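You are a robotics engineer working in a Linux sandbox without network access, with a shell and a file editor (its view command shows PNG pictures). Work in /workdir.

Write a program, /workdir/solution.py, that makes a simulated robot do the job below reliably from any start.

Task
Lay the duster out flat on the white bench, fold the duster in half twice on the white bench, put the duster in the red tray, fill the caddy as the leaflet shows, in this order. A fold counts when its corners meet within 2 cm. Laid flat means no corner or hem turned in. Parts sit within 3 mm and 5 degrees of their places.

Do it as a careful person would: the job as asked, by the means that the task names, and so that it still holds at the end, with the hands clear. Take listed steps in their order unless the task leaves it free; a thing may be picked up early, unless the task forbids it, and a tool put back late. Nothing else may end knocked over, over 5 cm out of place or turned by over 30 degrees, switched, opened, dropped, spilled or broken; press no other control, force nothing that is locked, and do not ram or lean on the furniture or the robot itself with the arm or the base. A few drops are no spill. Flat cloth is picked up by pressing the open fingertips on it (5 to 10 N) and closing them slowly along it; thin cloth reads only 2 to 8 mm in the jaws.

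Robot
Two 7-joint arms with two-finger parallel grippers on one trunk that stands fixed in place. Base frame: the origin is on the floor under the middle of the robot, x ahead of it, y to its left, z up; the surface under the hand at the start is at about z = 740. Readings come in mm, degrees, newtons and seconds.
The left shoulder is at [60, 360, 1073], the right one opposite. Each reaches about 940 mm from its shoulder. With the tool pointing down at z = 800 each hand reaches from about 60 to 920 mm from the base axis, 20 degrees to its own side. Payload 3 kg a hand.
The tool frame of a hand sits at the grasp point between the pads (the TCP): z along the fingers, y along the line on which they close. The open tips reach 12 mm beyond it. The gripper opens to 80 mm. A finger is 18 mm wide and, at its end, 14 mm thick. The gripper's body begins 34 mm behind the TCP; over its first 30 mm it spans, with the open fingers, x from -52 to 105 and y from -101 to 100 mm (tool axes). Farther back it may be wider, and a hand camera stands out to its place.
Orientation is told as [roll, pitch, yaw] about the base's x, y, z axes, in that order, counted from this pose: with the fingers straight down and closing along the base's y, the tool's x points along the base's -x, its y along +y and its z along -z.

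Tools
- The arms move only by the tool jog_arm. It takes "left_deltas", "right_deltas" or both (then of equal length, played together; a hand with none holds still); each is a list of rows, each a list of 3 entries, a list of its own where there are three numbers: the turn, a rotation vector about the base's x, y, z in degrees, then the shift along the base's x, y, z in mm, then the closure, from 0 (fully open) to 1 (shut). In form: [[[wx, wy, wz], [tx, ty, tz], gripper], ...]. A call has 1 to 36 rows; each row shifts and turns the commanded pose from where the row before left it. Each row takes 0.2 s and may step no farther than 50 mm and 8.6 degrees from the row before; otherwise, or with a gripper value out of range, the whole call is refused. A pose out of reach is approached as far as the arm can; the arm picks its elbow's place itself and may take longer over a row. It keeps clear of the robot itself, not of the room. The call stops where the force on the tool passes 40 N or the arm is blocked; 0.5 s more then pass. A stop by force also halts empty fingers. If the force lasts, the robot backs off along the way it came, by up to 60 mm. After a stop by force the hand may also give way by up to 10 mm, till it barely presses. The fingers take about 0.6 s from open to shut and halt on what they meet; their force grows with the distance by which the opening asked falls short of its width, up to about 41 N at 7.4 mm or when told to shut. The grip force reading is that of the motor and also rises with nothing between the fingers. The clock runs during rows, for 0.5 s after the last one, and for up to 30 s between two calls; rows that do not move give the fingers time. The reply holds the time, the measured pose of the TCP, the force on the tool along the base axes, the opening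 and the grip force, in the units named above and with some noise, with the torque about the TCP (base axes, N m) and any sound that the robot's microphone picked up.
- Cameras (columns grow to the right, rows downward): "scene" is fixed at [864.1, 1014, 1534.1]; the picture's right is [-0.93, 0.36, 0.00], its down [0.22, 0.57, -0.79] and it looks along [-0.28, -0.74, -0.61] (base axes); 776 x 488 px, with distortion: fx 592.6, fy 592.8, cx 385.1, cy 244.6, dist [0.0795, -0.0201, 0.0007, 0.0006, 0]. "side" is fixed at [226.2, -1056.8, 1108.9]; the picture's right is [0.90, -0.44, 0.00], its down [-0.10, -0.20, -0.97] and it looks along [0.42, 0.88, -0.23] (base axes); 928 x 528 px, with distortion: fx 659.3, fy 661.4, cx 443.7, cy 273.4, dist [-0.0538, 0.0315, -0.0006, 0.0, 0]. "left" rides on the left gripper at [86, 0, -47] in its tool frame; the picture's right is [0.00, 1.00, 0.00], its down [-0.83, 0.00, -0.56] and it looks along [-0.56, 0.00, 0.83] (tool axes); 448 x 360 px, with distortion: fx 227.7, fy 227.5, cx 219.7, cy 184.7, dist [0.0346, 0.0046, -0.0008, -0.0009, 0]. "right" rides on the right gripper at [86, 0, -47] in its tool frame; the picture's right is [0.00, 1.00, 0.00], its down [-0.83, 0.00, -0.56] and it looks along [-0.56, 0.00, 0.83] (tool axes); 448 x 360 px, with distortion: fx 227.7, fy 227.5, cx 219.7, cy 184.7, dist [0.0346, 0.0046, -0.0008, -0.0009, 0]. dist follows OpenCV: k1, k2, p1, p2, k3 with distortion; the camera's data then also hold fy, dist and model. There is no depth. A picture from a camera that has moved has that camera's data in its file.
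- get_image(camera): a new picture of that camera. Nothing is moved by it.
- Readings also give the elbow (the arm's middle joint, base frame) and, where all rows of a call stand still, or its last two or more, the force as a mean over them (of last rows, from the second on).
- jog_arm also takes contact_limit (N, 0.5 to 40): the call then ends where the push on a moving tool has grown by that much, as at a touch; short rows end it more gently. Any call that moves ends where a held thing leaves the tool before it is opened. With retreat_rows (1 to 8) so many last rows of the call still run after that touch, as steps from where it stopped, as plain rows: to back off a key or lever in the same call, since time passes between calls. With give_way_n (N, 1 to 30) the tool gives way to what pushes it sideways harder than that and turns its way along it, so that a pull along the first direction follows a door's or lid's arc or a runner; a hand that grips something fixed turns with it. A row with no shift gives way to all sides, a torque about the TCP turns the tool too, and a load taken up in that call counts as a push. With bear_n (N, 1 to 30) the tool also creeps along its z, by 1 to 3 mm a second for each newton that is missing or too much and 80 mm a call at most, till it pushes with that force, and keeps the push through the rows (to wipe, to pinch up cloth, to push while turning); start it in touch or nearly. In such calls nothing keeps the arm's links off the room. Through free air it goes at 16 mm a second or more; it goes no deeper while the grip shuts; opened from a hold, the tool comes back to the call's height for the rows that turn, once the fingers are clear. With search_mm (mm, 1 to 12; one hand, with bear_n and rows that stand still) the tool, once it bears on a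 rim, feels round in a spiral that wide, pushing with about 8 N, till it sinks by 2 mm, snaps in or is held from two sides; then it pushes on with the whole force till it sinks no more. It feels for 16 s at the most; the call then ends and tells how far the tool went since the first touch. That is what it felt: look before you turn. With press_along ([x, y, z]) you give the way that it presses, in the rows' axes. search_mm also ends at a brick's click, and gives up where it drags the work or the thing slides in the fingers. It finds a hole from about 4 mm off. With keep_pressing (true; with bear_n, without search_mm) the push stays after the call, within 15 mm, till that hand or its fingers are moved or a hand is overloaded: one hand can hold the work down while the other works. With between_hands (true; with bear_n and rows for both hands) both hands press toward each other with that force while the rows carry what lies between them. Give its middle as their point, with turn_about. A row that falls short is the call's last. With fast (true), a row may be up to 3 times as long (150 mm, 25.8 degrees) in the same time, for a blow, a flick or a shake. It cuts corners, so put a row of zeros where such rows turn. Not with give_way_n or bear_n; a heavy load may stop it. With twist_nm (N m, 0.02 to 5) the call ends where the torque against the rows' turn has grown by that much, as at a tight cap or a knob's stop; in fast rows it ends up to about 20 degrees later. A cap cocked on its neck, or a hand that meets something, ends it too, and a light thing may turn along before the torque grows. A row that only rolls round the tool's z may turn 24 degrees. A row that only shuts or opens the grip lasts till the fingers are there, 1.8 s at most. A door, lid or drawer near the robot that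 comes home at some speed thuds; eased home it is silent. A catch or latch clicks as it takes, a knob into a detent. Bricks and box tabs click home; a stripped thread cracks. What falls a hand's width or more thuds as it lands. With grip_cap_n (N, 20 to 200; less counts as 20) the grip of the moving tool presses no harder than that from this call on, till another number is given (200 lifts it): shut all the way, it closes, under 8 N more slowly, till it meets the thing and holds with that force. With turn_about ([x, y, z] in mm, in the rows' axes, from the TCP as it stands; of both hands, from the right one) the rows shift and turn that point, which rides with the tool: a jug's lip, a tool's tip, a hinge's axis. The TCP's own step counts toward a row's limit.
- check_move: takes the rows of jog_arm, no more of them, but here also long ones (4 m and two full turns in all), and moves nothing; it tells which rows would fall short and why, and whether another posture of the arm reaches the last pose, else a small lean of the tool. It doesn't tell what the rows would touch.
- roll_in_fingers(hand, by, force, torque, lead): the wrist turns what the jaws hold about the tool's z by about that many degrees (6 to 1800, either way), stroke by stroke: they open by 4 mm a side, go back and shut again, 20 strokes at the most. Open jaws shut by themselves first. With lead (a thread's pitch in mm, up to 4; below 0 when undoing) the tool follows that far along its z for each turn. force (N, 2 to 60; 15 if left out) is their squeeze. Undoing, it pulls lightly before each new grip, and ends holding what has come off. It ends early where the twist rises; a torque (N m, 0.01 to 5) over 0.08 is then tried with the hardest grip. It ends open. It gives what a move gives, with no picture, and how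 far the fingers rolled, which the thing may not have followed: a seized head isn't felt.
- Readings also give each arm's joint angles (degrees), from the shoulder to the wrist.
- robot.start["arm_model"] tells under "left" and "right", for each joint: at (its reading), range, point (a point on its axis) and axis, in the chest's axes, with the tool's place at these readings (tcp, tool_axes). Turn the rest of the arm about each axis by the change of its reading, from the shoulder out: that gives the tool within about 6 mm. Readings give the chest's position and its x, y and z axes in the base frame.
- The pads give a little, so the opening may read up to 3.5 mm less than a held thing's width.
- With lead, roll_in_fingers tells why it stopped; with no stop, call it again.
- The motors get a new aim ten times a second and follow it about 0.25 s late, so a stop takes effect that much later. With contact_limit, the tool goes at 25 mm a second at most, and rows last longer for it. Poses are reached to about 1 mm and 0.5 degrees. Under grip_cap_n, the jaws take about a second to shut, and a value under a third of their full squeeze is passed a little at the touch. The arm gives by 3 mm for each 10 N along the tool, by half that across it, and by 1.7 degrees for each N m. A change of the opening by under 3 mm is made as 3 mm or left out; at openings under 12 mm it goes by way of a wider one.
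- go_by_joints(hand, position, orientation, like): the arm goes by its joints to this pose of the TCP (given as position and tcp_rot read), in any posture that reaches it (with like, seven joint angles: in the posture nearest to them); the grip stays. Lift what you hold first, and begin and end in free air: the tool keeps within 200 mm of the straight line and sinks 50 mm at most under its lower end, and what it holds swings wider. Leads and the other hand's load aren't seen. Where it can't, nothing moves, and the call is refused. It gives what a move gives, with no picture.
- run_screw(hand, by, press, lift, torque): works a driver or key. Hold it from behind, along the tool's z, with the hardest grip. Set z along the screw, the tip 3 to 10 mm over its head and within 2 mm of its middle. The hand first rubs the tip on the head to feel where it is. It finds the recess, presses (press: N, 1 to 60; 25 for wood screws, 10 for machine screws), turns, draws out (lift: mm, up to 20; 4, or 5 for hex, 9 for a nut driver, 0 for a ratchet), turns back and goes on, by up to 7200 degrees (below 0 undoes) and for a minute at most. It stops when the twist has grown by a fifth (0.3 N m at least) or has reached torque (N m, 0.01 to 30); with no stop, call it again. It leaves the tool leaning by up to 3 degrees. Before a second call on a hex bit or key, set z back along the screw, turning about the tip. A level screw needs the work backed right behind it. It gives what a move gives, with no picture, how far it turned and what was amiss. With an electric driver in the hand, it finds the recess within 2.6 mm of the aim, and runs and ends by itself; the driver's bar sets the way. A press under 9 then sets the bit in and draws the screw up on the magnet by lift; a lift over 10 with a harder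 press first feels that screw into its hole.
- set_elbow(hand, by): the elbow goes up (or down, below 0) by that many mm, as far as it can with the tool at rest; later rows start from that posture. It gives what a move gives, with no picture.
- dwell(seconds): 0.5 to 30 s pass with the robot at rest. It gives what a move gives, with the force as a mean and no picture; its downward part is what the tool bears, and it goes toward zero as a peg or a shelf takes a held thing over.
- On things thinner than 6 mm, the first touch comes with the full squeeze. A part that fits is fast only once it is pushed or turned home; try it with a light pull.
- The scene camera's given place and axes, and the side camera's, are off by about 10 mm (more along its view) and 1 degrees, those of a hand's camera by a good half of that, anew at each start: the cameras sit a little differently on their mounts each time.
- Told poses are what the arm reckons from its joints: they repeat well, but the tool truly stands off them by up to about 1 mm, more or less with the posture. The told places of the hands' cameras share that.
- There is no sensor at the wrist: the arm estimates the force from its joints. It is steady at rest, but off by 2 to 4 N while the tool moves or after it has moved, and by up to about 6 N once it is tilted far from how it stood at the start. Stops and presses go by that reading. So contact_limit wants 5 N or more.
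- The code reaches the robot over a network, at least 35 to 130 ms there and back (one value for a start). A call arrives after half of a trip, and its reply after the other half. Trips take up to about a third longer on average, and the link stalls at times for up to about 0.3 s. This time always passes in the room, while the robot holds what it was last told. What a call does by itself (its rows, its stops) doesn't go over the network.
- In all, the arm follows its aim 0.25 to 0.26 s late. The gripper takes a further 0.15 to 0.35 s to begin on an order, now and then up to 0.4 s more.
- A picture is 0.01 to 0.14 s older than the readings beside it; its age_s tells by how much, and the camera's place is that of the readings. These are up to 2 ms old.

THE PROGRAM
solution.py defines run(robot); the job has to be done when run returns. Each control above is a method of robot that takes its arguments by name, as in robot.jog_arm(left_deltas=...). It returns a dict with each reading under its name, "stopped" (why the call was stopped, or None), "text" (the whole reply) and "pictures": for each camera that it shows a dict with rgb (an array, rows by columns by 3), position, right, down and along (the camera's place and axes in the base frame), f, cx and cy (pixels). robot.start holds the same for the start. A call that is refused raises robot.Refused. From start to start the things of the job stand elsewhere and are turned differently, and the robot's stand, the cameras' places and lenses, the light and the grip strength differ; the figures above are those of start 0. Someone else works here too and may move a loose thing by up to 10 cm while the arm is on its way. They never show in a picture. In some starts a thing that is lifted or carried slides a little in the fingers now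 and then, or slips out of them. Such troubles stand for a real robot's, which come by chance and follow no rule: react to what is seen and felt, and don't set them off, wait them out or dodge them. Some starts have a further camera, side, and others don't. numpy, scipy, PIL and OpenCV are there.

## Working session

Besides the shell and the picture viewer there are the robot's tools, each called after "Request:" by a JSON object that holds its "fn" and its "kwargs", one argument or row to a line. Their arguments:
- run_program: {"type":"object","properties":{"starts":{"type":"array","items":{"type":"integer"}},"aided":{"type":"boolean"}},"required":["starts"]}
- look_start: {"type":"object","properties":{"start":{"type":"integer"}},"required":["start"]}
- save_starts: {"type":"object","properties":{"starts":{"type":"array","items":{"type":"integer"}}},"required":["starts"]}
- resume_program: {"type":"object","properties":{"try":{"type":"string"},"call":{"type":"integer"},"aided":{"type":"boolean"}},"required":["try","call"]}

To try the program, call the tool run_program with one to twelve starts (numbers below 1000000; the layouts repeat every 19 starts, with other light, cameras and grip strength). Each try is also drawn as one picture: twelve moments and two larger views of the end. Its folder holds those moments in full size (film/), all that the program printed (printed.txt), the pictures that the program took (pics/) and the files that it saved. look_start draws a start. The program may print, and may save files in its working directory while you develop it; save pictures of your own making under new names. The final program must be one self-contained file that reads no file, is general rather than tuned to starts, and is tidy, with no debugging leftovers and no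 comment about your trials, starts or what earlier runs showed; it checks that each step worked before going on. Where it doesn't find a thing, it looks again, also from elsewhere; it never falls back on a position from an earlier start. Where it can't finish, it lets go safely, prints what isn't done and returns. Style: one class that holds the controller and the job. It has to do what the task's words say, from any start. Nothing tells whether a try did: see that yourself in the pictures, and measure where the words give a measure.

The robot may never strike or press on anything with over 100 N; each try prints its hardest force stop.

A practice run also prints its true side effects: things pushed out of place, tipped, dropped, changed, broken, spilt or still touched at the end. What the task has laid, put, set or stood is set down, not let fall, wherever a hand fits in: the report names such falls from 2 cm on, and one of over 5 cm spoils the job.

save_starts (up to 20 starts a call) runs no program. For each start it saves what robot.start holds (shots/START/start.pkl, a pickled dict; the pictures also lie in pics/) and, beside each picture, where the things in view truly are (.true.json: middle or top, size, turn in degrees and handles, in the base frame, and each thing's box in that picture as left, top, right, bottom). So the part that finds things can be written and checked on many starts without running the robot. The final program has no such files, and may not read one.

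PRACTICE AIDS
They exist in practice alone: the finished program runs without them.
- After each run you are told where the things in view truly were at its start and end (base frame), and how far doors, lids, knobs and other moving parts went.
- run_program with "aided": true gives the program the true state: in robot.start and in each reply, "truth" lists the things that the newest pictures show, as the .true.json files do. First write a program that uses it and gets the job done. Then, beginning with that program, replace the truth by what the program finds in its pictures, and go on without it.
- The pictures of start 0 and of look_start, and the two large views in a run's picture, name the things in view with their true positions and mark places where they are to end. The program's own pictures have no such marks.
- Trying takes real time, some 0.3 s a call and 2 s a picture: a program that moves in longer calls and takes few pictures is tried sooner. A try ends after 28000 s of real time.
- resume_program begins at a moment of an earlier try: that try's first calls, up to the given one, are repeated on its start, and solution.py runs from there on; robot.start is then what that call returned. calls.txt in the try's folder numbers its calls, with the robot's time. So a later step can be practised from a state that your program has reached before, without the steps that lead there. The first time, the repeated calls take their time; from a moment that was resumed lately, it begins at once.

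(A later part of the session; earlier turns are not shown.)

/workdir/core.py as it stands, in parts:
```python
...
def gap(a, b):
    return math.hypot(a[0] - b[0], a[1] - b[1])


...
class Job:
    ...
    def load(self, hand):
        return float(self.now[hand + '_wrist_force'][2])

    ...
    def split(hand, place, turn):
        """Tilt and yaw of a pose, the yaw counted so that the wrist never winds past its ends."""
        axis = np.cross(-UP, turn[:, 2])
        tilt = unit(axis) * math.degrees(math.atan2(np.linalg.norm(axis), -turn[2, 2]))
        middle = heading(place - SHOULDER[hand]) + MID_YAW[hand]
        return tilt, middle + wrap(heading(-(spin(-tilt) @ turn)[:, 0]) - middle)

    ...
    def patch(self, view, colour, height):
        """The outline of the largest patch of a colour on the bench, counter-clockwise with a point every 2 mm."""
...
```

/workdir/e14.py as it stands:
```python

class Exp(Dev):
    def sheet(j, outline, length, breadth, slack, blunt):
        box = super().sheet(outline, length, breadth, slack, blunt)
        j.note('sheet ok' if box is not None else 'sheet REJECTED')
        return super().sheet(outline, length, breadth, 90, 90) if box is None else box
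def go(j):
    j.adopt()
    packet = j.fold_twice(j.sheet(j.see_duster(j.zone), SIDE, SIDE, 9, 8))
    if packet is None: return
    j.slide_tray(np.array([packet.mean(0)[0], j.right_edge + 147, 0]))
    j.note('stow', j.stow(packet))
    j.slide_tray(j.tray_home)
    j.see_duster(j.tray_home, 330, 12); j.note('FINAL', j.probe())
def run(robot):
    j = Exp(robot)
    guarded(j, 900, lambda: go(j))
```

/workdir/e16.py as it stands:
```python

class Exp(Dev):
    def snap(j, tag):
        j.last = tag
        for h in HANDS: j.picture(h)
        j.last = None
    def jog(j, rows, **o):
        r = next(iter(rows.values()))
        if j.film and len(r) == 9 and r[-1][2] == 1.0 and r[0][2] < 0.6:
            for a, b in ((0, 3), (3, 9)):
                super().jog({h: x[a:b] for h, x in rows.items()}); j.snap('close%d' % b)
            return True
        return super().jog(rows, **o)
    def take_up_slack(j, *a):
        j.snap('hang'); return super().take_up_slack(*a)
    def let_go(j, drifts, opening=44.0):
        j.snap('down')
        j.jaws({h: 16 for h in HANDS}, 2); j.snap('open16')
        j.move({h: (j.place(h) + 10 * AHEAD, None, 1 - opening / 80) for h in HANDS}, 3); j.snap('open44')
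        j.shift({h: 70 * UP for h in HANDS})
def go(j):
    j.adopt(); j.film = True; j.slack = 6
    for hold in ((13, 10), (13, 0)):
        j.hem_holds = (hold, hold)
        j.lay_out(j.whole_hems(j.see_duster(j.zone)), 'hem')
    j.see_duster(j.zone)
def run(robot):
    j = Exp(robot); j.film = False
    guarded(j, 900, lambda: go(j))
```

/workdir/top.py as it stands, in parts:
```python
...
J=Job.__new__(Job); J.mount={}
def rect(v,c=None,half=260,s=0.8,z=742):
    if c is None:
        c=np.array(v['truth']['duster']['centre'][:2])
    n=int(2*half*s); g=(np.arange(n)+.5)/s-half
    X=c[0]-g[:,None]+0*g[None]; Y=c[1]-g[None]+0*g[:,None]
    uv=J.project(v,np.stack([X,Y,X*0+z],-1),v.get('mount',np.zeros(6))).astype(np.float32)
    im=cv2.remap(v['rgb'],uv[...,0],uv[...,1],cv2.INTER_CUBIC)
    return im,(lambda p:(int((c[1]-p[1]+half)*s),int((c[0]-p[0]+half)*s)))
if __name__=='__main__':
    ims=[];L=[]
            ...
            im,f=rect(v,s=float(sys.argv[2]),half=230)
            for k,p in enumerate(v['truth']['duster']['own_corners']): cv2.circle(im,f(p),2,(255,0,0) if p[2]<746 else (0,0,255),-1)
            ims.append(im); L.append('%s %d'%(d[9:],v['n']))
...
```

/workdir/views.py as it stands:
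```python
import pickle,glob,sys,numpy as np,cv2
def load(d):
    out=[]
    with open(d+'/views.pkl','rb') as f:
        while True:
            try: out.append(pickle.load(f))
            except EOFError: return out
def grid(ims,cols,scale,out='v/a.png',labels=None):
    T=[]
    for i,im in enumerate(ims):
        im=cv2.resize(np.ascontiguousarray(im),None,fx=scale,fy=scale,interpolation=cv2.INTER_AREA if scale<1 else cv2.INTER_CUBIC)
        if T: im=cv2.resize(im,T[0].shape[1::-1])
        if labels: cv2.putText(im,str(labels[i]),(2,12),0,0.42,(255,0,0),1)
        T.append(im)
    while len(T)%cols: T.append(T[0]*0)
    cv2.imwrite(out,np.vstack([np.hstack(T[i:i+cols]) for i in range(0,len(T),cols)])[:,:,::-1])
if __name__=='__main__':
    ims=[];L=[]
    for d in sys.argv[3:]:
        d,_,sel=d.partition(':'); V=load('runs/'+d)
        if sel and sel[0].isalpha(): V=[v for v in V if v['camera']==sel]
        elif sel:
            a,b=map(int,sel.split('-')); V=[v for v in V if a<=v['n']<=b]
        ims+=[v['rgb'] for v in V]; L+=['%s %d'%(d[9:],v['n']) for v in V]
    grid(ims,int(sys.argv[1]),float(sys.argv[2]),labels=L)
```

View /workdir/v/a.png

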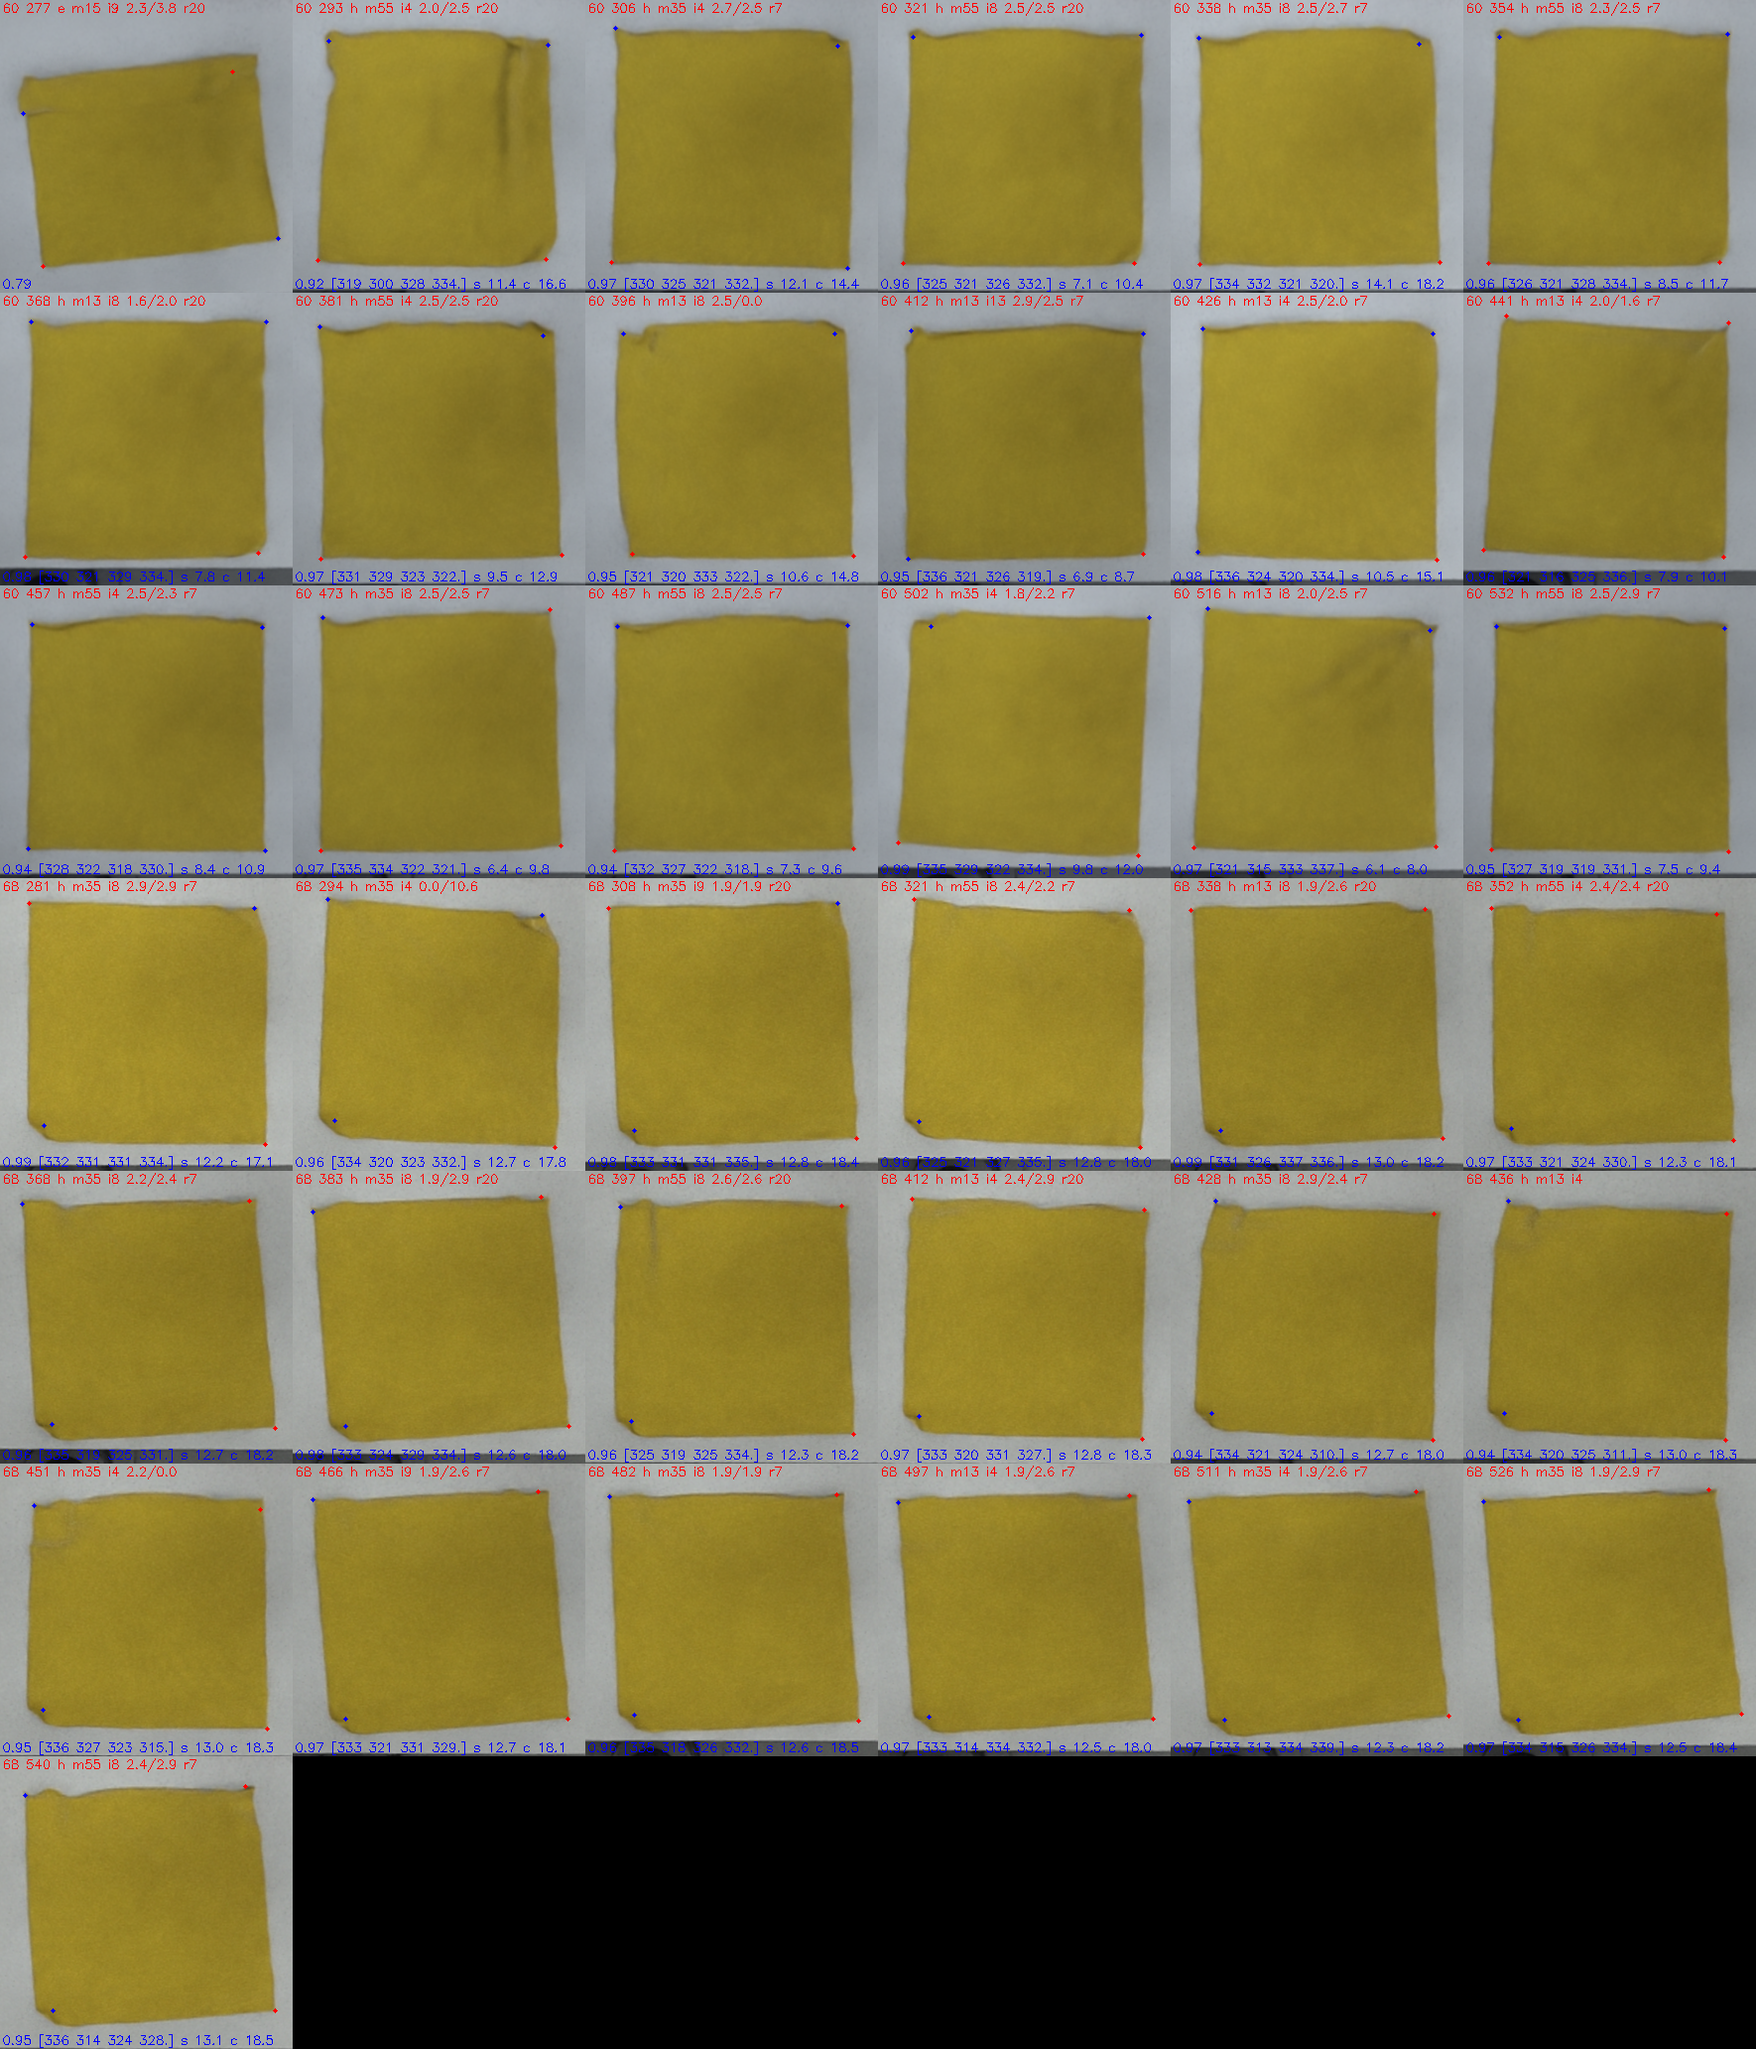

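```bash
cd /workdir && python3 - <<'EOF'
import glob, re, numpy as np
from collections import defaultdict
G = defaultdict(list)
for d in sorted(glob.glob('runs/023_*')):
    L = [re.match(r'\[\s*(\d+)\s+([\d.]+)\|\s*(\d+)\] (.*)', l) for l in open(d + '/log.txt')]
    L = [(int(m[1]), m[4]) for m in L if m]
    kind = None
    for i, (n, s) in enumerate(L):
        if s.startswith('DO'): kind = s.split()[1]
        if s.startswith(('fold1', 'fold2', 'draw_out')): kind = s.split()[0]
        if s.startswith('pinched') and L[i-1][1].startswith('press'):
            p = eval(L[i-1][1][6:]); w = eval(s[8:s.index('}')+1])
            for h in p: G[kind, h].append((p[h][0], p[h][1], w[h]))
for k, v in sorted(G.items()):
    v = np.array(v); print(k, len(v), 'z %.2f +- %.2f' % (v[:,0].mean(), v[:,0].std()), 'err %.1f' % v[:,1].mean(), 'miss', (v[:,2] < .8).sum(), 'z of misses', v[v[:,2] < .8, 0].mean().round(2) if (v[:,2] < .8).any() else '')
EOF
grep -E "pinched|FOLD|PACKET" runs/019_*/log.txt | cut -c1-120; for s in 43 46; do grep -A6 FOLD1 runs/020_start$s/log.txt | cut -c1-120; done; grep -n "fold_hold" src_ctx6/*.py e14.py e15.py e16.py dev.py | head; head -c 1500 runs/023_start68/calls.txt; sed -n 270,290p runs/023_start68/calls.txt | cut -c1-200
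```

```text
('draw_out', 'right') 98 z 755.37 +- 1.40 err -0.4 miss 16 z of misses 755.53
('edge', 'left') 34 z 755.46 +- 1.44 err -1.1 miss 0 z of misses 
('edge', 'right') 34 z 755.89 +- 2.13 err -0.2 miss 2 z of misses 761.8
('ends', 'left') 41 z 757.04 +- 4.06 err -2.2 miss 6 z of misses 763.25
('ends', 'right') 41 z 755.75 +- 2.53 err -1.5 miss 1 z of misses 755.0
('fold1', 'left') 16 z 755.23 +- 1.13 err -1.6 miss 1 z of misses 754.4
('fold1', 'right') 16 z 754.69 +- 0.34 err -0.6 miss 0 z of misses 
('fold2', 'right') 18 z 753.85 +- 0.39 err -1.1 miss 0 z of misses 
('hem', 'left') 82 z 754.69 +- 0.75 err -1.1 miss 3 z of misses 755.3
('hem', 'right') 82 z 754.80 +- 0.52 err -0.5 miss 2 z of misses 755.3
[ 14 259.9|  54] pinched {'left': 2.7, 'right': 2.1}
[ 22 277.0| 113] FOLD1 [[-1.0, 0.0, 2.0], [5.0, -16.0, 5.0]]
[ 32 290.9| 160] pinched {'right': 5.4}
[ 38 301.7| 205] FOLD2 spread 16 [[-2, 4, -6], [2, -4, 7], [-2, 6, 4], [0, -6, -4]]
[ 57 335.9| 331] pinched {'right': 8.4}
[264 527.0|2197] FOLD1 [[17.0, 13.0, 17.0], [-6.0, 2.0, 10.0]]
[268 532.5|2207] press {'right': (np.float64(754.7), np.float64(-7.2))}
[269 533.7|2212] press {'right': (np.float64(753.9), np.float64(-3.7))}
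[270 534.9|2218] press {'right': (np.float64(753.7), np.float64(2.6))}
[271 536.0|2224] press {'right': (np.float64(754.0), np.float64(-5.7))}
[273 539.5|2244] closed {'right': (np.float64(754.3), np.float64(1.2))}
[274 540.3|2249] pinched {'right': 7.0}
[208 405.1|1536] FOLD1 [[5.0, 10.0, 2.0], [9.0, -2.0, 7.0]]
[212 411.1|1544] press {'right': (np.float64(754.5), np.float64(-7.3))}
[213 412.3|1548] press {'right': (np.float64(754.1), np.float64(-3.9))}
[214 413.6|1553] press {'right': (np.float64(753.8), np.float64(0.1))}
[215 416.0|1568] closed {'right': (np.float64(754.1), np.float64(-1.3))}
[216 416.8|1573] pinched {'right': 8.6}
[220 425.6|1616] left joints [40.0, -31.0, -19.0, 146.0, -11.0, 64.0, -61.0]
src_ctx6/f_cloth.py:258:        spots = self.hand_spots([(far_left,) + self.fold_hold, (far_right,) + self.fold_hold], inward)
src_ctx6/f_cloth.py:261:        along = unit(near_left - near_right) * self.fold_hold[0]
src_ctx6/f_cloth.py:262:        short = inward * (self.fold_hold[1] + self.short[0])
src_ctx6/f_cloth.py:270:        place = start + inward * self.fold_hold[1]
src_ctx6/f_cloth.py:272:                         {'right': end - inward * (self.fold_hold[1] + self.short[1])})
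1 1.3 s jog_arm
2 3.4 s jog_arm
3 3.5 s get_image
4 3.6 s get_image
5 4.8 s jog_arm
6 4.8 s get_image
7 7.4 s jog_arm
8 7.5 s get_image
9 7.6 s get_image
10 10.7 s jog_arm
11 10.8 s get_image
12 10.8 s get_image
13 14.2 s jog_arm
14 14.3 s get_image
15 14.3 s get_image
16 19.9 s jog_arm
17 20.0 s get_image
18 20.1 s get_image
19 23.5 s jog_arm
20 23.5 s get_image
21 23.6 s get_image
22 29.3 s jog_arm
23 32.9 s jog_arm
24 32.9 s get_image
25 33.0 s check_move
26 36.9 s jog_arm
27 38.5 s jog_arm
28 39.8 s jog_arm
29 43.0 s jog_arm
30 44.0 s jog_arm
31 45.0 s jog_arm
32 48.9 s jog_arm
33 49.0 s get_image
34 49.8 s jog_arm
35 52.3 s jog_arm
36 52.4 s get_image
37 52.5 s check_move
38 53.3 s jog_arm
39 58.8 s jog_arm
40 60.8 s jog_arm
41 63.1 s jog_arm
42 64.1 s jog_arm
43 65.0 s jog_arm
44 66.8 s jog_arm
45 67.8 s jog_arm
46 68.8 s jog_arm
47 73.0 s jog_arm
48 73.1 s get_image
49 73.2 s check_move
50 74.5 s jog_arm
51 79.5 s jog_arm
52 81.4 s jog_arm
53 82.6 s jog_arm
54 85.0 s jog_arm
55 85.9 s jog_arm
56 89.5 s jog_arm
57 94.1 s jog_arm
58 101.4 s jog_arm
59 102.4 s jog_arm
60 103.4 s jog_arm
61 107.8 s jog_arm
62 107.8 s get_image
63 107.9 s check_move
64 108.7 s jog_arm
65 114.0 s jog_arm
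66 116.0 s jog_arm
67 117.2 s jog_arm
68 120.9 s jog_arm
69 121.8 s jog_arm
70 124.9 s jog_arm
71 126.1 s jog_arm
72 132.3 s jog_arm
73 134.1 s jog_arm
74 135.0 s jog_arm
75 136.0 s jog_arm
76 137.6 s jog_arm
77 142.4 s go_by_joints
78 145.7 s jog_arm
79 145.8 s get_image
80 145.9 s check_mo270 527.0 s jog_arm
271 529.0 s jog_arm
272 531.3 s jog_arm
273 532.1 s jog_arm
274 533.1 s jog_arm
275 536.2 s jog_arm
276 543.4 s jog_arm
277 545.2 s jog_arm
278 546.3 s jog_arm
279 547.3 s jog_arm
280 550.6 s jog_arm
281 550.7 s get_image
282 550.8 s check_move
283 551.6 s jog_arm
284 556.1 s jog_arm
285 558.1 s jog_arm
286 560.5 s jog_arm
287 561.3 s jog_arm
288 562.8 s jog_arm
289 563.5 s jog_arm
290 565.3 s jog_arm
```

```bash
cd /workdir && cat e17.py; grep -E "VAR|TRUE|pinched" runs/022_*/log.txt | cut -c1-170; cat kink.py
```

```text
class Exp(Dev):
    def snap(j, tag):
        j.last = tag
        j.picture('left' if j.k % 2 else 'right')
        j.last = None
    def let_go(j, drifts, opening=44.0):
        if j.style is None or len(drifts) < 2 or not all(j.holds(h) for h in HANDS): return super().let_go(drifts, opening)
        j.note('REL', j.k, j.style, {h: j.width(h) for h in HANDS})
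        base = {h: j.place(h) for h in HANDS}
        for n, (x, z, w) in enumerate(j.style):
            j.move({h: (base[h] + (x + w / 2, 0, z), None, 1 - w / 80) for h in HANDS}, 5)
            if n < 3: j.snap('%d:%d,%d' % (j.k, x, z))
        j.shift({h: 70 * UP for h in HANDS})
def go(j):
    j.adopt(); j.slack = 4
    trials = [((13, 10), [(0, 0, 30), (10, 22, 30), (50, 24, 30)]),
              ((13, 10), [(-3, -5, 30), (22, 16, 30), (55, 16, 30)]),
              ((13, 10), [(0, 25, 0), (0, 25, 30), (40, 25, 30)]),
              ((13, 4), None),
              ((13, 10), [(0, 0, 14), (4, 20, 14), (44, 24, 30)]),
              ((13, 10), [(0, -4, 30), (45, -4, 30)]),
              ((13, 0), None)]
    for j.k, (hold, j.style) in enumerate(trials):
        j.hem_holds = (hold, hold)
        j.note('TRIAL', j.k, hold)
        o = j.see_duster(j.zone)
        j.lay_out(j.whole_hems(o), 'hem') or j.lay_out(j.part_hems(o), 'edge')
    j.see_duster(j.zone)
def run(robot):
    j = Exp(robot)
    guarded(j, 1500, lambda: go(j))
[  4 196.7|  12] TRUE [[418, -415, 741], [427, -87, 744], [602, -85, 743], [613, -410, 745]] top 759.0 open 0.75
[ 13 210.7|  56] pinched {'left': 2.6, 'right': 2.6}
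[ 25 230.3| 132] TRUE [[689, -430, 749], [688, -104, 757], [362, -93, 741], [359, -427, 741]] top 757.0 open 0.99
[ 35 245.6| 178] pinched {'left': 3.4, 'right': 2.6}
[ 49 272.6| 269] TRUE [[363, -421, 741], [389, -85, 741], [634, -111, 763], [649, -425, 743]] top 763.0 open 0.87
[ 58 287.0| 306] pinched {'left': 2.4, 'right': 2.6}
[ 70 307.2| 374] TRUE [[634, -430, 746], [639, -100, 744], [363, -99, 745], [363, -432, 741]] top 756.0 open 0.91
[ 78 320.4| 410] pinched {'left': 2.4, 'right': 2.6}
[ 87 342.2| 479] TRUE [[361, -438, 741], [357, -101, 741], [689, -98, 749], [683, -426, 760]] top 760.0 open 0.99
[ 95 354.7| 510] pinched {'left': 2.4, 'right': 2.6}
[107 375.2| 589] TRUE [[630, -426, 744], [643, -99, 745], [361, -92, 741], [357, -429, 741]] top 756.0 open 0.92
[114 387.7| 616] pinched {'left': 2.6, 'right': 2.6}
[126 410.3| 687] TRUE [[394, -419, 741], [409, -82, 741], [683, -98, 749], [676, -425, 743]] top 755.0 open 0.9
[134 423.6| 724] pinched {'left': 2.2, 'right': 1.9}
[143 446.2| 793] TRUE [[674, -418, 741], [685, -99, 756], [362, -64, 741], [337, -401, 741]] top 758.0 open 0.98
import sys,re,glob,ast,numpy as np,collections
from views import load
rows=[]
for d in sorted(sum((glob.glob('runs/'+g) for g in sys.argv[1].split(',')),[])):
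    try: lines=[l for l in open(d+'/log.txt') if l[0]=='[']
    except Exception: continue
    hold=None;cnt=0
    for i,l in enumerate(lines):
        m=l[l.find('] ')+2:]
        if m.startswith('DO'):
            e=ast.literal_eval(m[m.find('[('):m.find('] lean')+1]); kind=m.split()[1]
            e=e if 25<np.degrees(np.arctan2(e[0][0][1]-e[1][0][1],e[0][0][0]-e[1][0][0]))%360<205 else e[::-1]
            hold=(kind,e)
        if m.startswith('wiped') or m.startswith('draw_out') or m.startswith('set_down'): hold=None
        if m.startswith('pinched'):
            w=[float(x) for x in re.findall(r': ([\d.]+)',m)]
            if 0.0 in w:
                if hold and hold[0]=='hem':
                    for k in range(2): rows.append((d,cnt,hold[1][k][1],hold[1][k][2],w[k],-1 if w[k]==0 else -2,0,0,0))
                hold=None
        if m.startswith('TRUE'):
            C=np.array(ast.literal_eval(m[5:m.find(' top')]),float); op=float(m.split()[-1]); nx=lines[i+1] if i+1<len(lines) else ''
            if hold and hold[0] in('hem',) and 'sheet' in nx:
                cnt+=1
                B=np.array(ast.literal_eval(nx[nx.find('[['):nx.find(']]')+2]),float)
                far=B[np.argsort(-B[:,0])[:2]]; far=far[np.argsort(-far[:,1])]
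                near=B[np.argsort(B[:,0])[:2]]; near=near[np.argsort(-near[:,1])]
                for k in range(2):
                    u=(far[k]-near[k]); u/=np.linalg.norm(u); v=near[1-k]-near[k]; v/=np.linalg.norm(v)
                    ideal=near[k]+u*333; c=C[np.argmin(np.linalg.norm(C[:,:2]-ideal,axis=1))]
                    rows.append((d,cnt,hold[1][k][1],hold[1][k][2],w[k],op,(ideal-c[:2])@u,(c[:2]-ideal)@v,c[2]-741))
            hold=None
G=collections.defaultdict(list)
for r in rows: G[eval(sys.argv[2])].append(r)
for k in sorted(G):
    a=np.array([r[4:] for r in G[k]]); ok=a[a[:,1]>0]; op=ok[ok[:,2]<35]
    if len(op): print(k,'n',len(a),'miss',(a[:,1]==-1).sum(),'strip',(ok[:,2]>=35).sum(),'of',len(ok),'back %.1f in %.1f up %.1f'%tuple(op[:,2:].mean(0)),'3d med %.0f p80 %.0f'%tuple(np.percentile(np.linalg.norm(op[:,2:],axis=1),[50,80])),'w %.1f'%ok[:,0].mean())
```

```bash
cd /workdir && python3 kink.py '023_*' '(round(r[2]), r[3])'; python3 kink.py '023_*' 'r[3]';  python3 kink.py '023_*' 'round(r[2])'; python3 kink.py '023_*' 'round(r[4]*2)/2'; python3 kink.py '023_*' 'r[0]'
```

```text
(13, 4) n 42 miss 2 strip 0 of 38 back 5.5 in 2.2 up 7.1 3d med 10 p80 17 w 2.1
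(13, 8) n 36 miss 1 strip 13 of 34 back 11.3 in 3.7 up 9.0 3d med 16 p80 27 w 2.6
(13, 9) n 12 miss 0 strip 6 of 12 back 6.8 in 1.9 up 0.7 3d med 9 p80 18 w 2.3
(13, 13) n 2 miss 0 strip 0 of 2 back 16.5 in 0.4 up 14.5 3d med 22 p80 25 w 2.7
(35, 4) n 46 miss 4 strip 11 of 38 back 6.7 in 5.2 up 11.4 3d med 15 p80 28 w 2.2
(35, 8) n 56 miss 0 strip 11 of 56 back 8.6 in 4.4 up 10.0 3d med 16 p80 24 w 2.5
(35, 9) n 8 miss 0 strip 0 of 8 back 4.9 in 7.4 up 6.6 3d med 13 p80 16 w 2.2
(55, 4) n 40 miss 4 strip 4 of 32 back 9.9 in 2.3 up 9.2 3d med 17 p80 27 w 2.2
(55, 8) n 26 miss 0 strip 0 of 26 back 7.2 in 2.5 up 11.1 3d med 18 p80 24 w 2.5
(55, 9) n 8 miss 0 strip 0 of 8 back 2.3 in 4.4 up 9.6 3d med 10 p80 12 w 2.3
4 n 128 miss 10 strip 15 of 108 back 7.2 in 3.1 up 9.0 3d med 12 p80 23 w 2.2
8 n 118 miss 1 strip 24 of 116 back 8.8 in 3.7 up 10.0 3d med 17 p80 24 w 2.5
9 n 28 miss 0 strip 6 of 28 back 4.5 in 4.8 up 6.1 3d med 10 p80 17 w 2.3
13 n 2 miss 0 strip 0 of 2 back 16.5 in 0.4 up 14.5 3d med 22 p80 25 w 2.7
13 n 92 miss 3 strip 19 of 86 back 7.7 in 2.6 up 7.3 3d med 12 p80 21 w 2.3
35 n 110 miss 4 strip 22 of 102 back 7.6 in 5.0 up 10.1 3d med 15 p80 24 w 2.4
55 n 74 miss 4 strip 4 of 66 back 7.8 in 2.7 up 10.1 3d med 15 p80 26 w 2.3
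1.5 n 7 miss 0 strip 0 of 5 back -1.1 in -0.5 up 7.4 3d med 6 p80 14 w 1.6
2.0 n 121 miss 0 strip 16 of 116 back 5.6 in 3.1 up 7.8 3d med 10 p80 20 w 2.0
2.5 n 106 miss 0 strip 19 of 103 back 10.1 in 3.5 up 11.1 3d med 18 p80 27 w 2.5
3.0 n 25 miss 0 strip 6 of 25 back 10.1 in 6.7 up 8.6 3d med 18 p80 26 w 2.9
4.0 n 1 miss 0 strip 0 of 1 back 14.7 in 6.5 up 8.0 3d med 18 p80 18 w 4.2
runs/023_start57 n 16 miss 0 strip 2 of 16 back -0.3 in 1.6 up 5.1 3d med 8 p80 10 w 2.0
runs/023_start58 n 16 miss 0 strip 0 of 16 back 9.7 in 2.1 up 3.4 3d med 11 p80 18 w 2.2
runs/023_start59 n 28 miss 1 strip 12 of 26 back 6.5 in 2.5 up 11.1 3d med 12 p80 23 w 2.2
runs/023_start60 n 38 miss 2 strip 0 of 34 back 12.9 in 1.9 up 15.9 3d med 24 p80 29 w 2.4
runs/023_start61 n 14 miss 0 strip 8 of 14 back 7.3 in 0.7 up 8.5 3d med 9 p80 21 w 2.3
runs/023_start62 n 16 miss 3 strip 2 of 10 back 5.7 in 7.3 up 11.9 3d med 12 p80 25 w 2.1
runs/023_start63 n 26 miss 1 strip 5 of 24 back 4.3 in 3.2 up 8.8 3d med 15 p80 20 w 2.2
runs/023_start64 n 6 miss 0 strip 0 of 6 back 2.7 in 8.1 up 11.2 3d med 13 p80 28 w 2.5
runs/023_start65 n 14 miss 1 strip 0 of 12 back 1.6 in 1.6 up 7.2 3d med 10 p80 13 w 2.3
runs/023_start66 n 40 miss 1 strip 11 of 38 back 11.6 in 5.8 up 12.8 3d med 22 p80 30 w 2.8
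runs/023_start67 n 20 miss 0 strip 5 of 20 back 8.0 in 2.0 up 7.5 3d med 17 p80 20 w 2.2
runs/023_start68 n 42 miss 2 strip 0 of 38 back 7.6 in 5.5 up 4.7 3d med 14 p80 18 w 2.4
```

```bash
cd /workdir && cat > wr.py <<'EOF'
import sys, glob, re, numpy as np, cv2
from views import load, grid
from top import rect, J
exec(open('core.py').read())
J.near_edge = J.right_edge = None; J.note = lambda *a: None
def wr(v, h, s=1.0):
    J.mount['right'] = v['mount']
    o = J.patch(v, J.yellow, h); c = o.mean(0)
    im, fn = rect(v, c[:2], 190, s, 740 + h)
    m = np.zeros(im.shape[:2], np.uint8); cv2.fillPoly(m, [np.array([fn(p) for p in o], np.int32)], 1)
    d = cv2.distanceTransform(m, cv2.DIST_L2, 3)
    g = np.log(im[..., :2].astype(np.float32).sum(2))
    w = (d > 4).astype(np.float32)
    b = lambda sg: cv2.GaussianBlur(g * w, (0, 0), sg) / (cv2.GaussianBlur(w, (0, 0), sg) + 1e-6)
    r = (b(1.5) - b(7)) * w
    return im, r, d
if __name__ == '__main__':
  ims, lab = [], []
  for d in sorted(glob.glob('runs/' + sys.argv[1])):
    L = [re.match(r'\[\s*(\d+)\s+([\d.]+)\|\s*(\d+)\] (.*)', l) for l in open(d + '/log.txt')]
    L = [(int(m[1]), m[4]) for m in L if m]
    V = load(d); seen = set()
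    for n, s in L:
        if s.startswith(sys.argv[2]):
            v = [v for v in V if v['n'] <= n][-1]
            C = np.array(v['truth']['duster']['own_corners'])
            if C.tobytes() in seen: continue
            seen.add(C.tobytes())
            im, r, dd = wr(v, 5 if sys.argv[2] == 'FOLD1' else 9)
            if sys.argv[2] == 'FOLD1':
                C = C[np.argsort(C[:, 1])]; e = max(gap(*C[:2]), gap(*C[2:]))
            else: e = max(gap(p, q) for p in C for q in C)
            a = np.abs(r[dd > 4])
            ims.append(np.repeat(np.clip(128 + r * 1500, 0, 255).astype(np.uint8)[..., None], 3, 2)); lab.append('%s %d e%.0f p98 %.3f rms %.3f' % (d[14:], n, e, np.percentile(a, 98), np.sqrt((a**2).mean())))
  grid(ims, 6, 0.8, labels=lab)
EOF
python3 wr.py '023_*' FOLD1
```

```text
/workdir/wr.py:12: RuntimeWarning: divide by zero encountered in log
  g = np.log(im[..., :2].astype(np.float32).sum(2))
/workdir/wr.py:14: RuntimeWarning: invalid value encountered in multiply
  b = lambda sg: cv2.GaussianBlur(g * w, (0, 0), sg) / (cv2.GaussianBlur(w, (0, 0), sg) + 1e-6)
/workdir/wr.py:34: RuntimeWarning: invalid value encountered in cast
  ims.append(np.repeat(np.clip(128 + r * 1500, 0, 255).astype(np.uint8)[..., None], 3, 2)); lab.append('%s %d e%.0f p98 %.3f rms %.3f' % (d[14:], n, e, np.percentile(a, 98), np.sqrt((a**2).mean())))
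```

View /workdir/v/a.png

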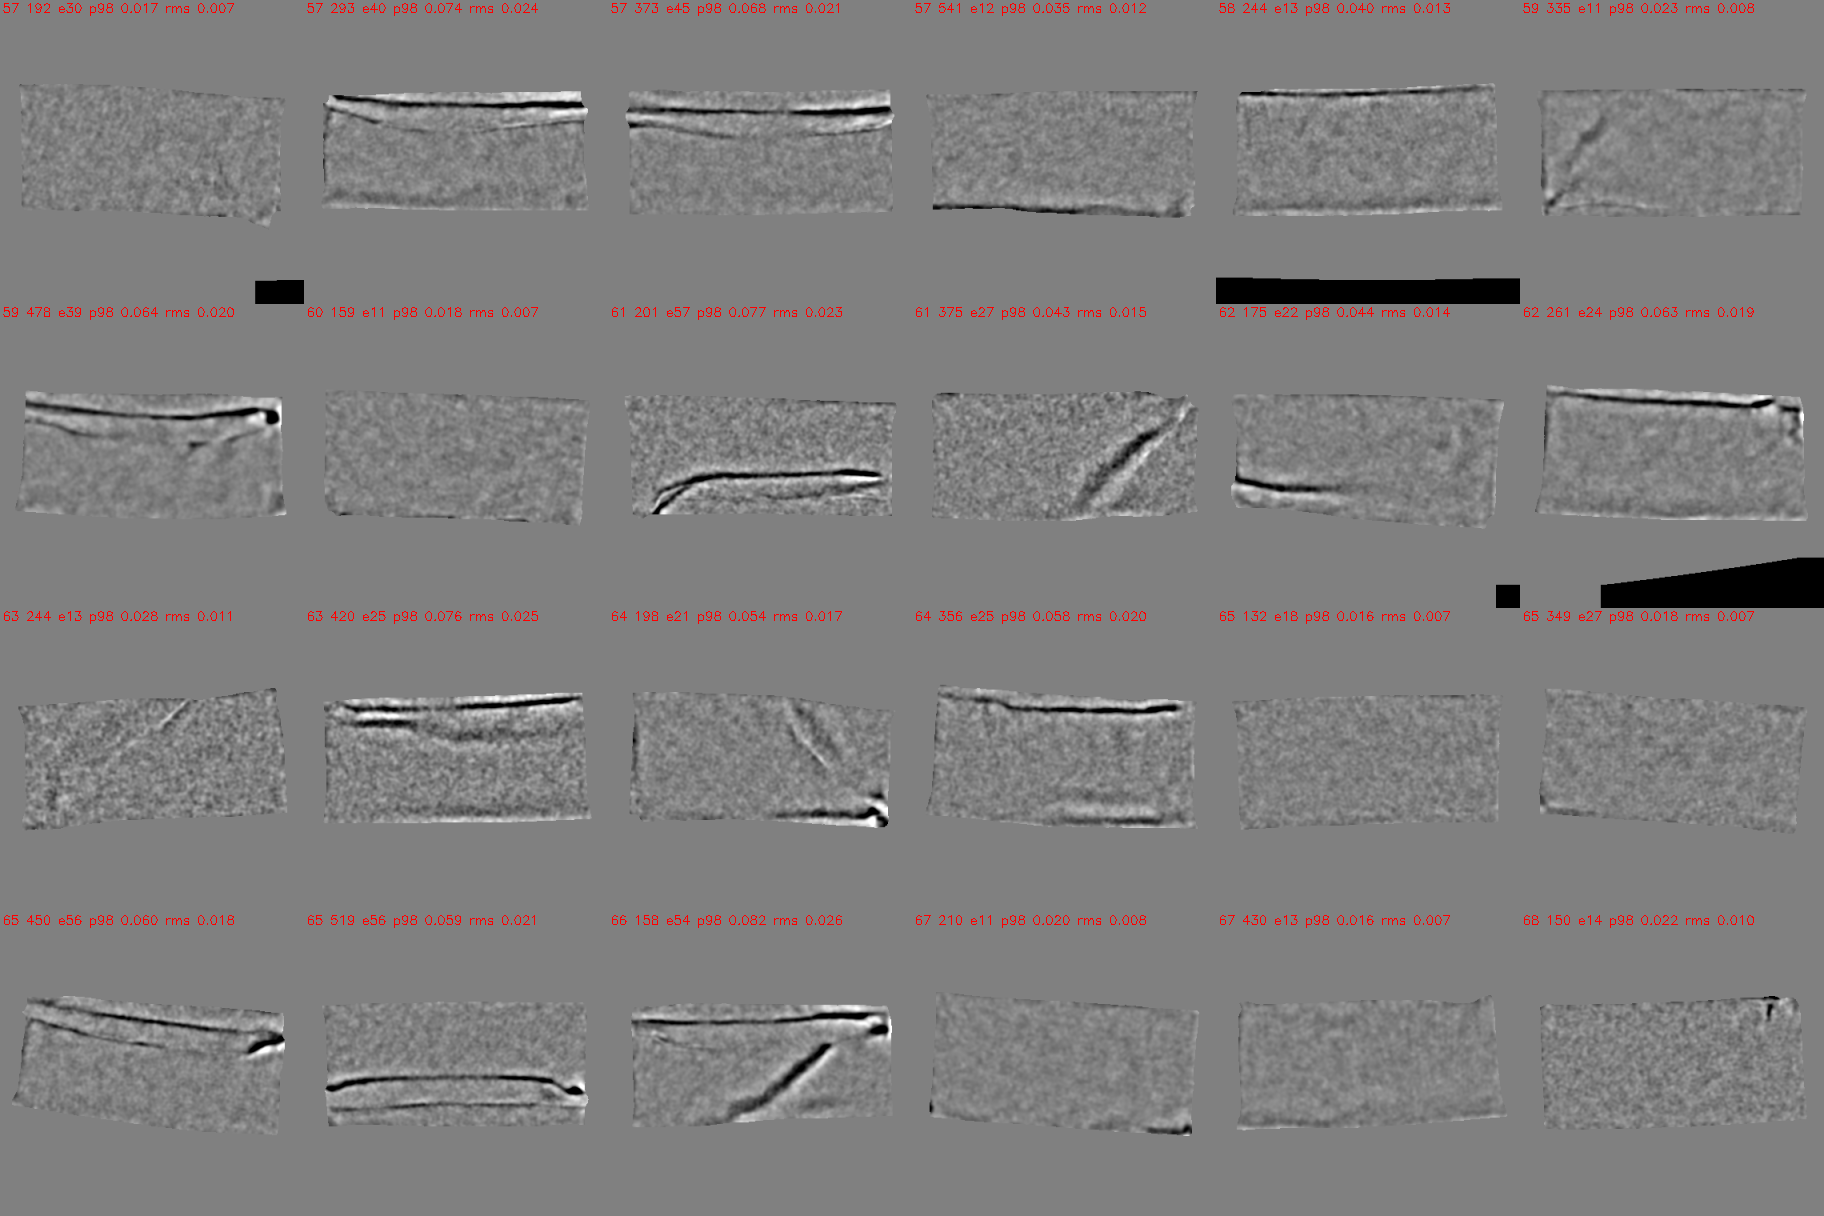

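```bash
cd /workdir && sed -i 's/sum(2))$/sum(2) + 8)/' wr.py && python3 wr.py '02[03]_*' PACKET 2>&1 | tail -3
```

```text
(no output)
```

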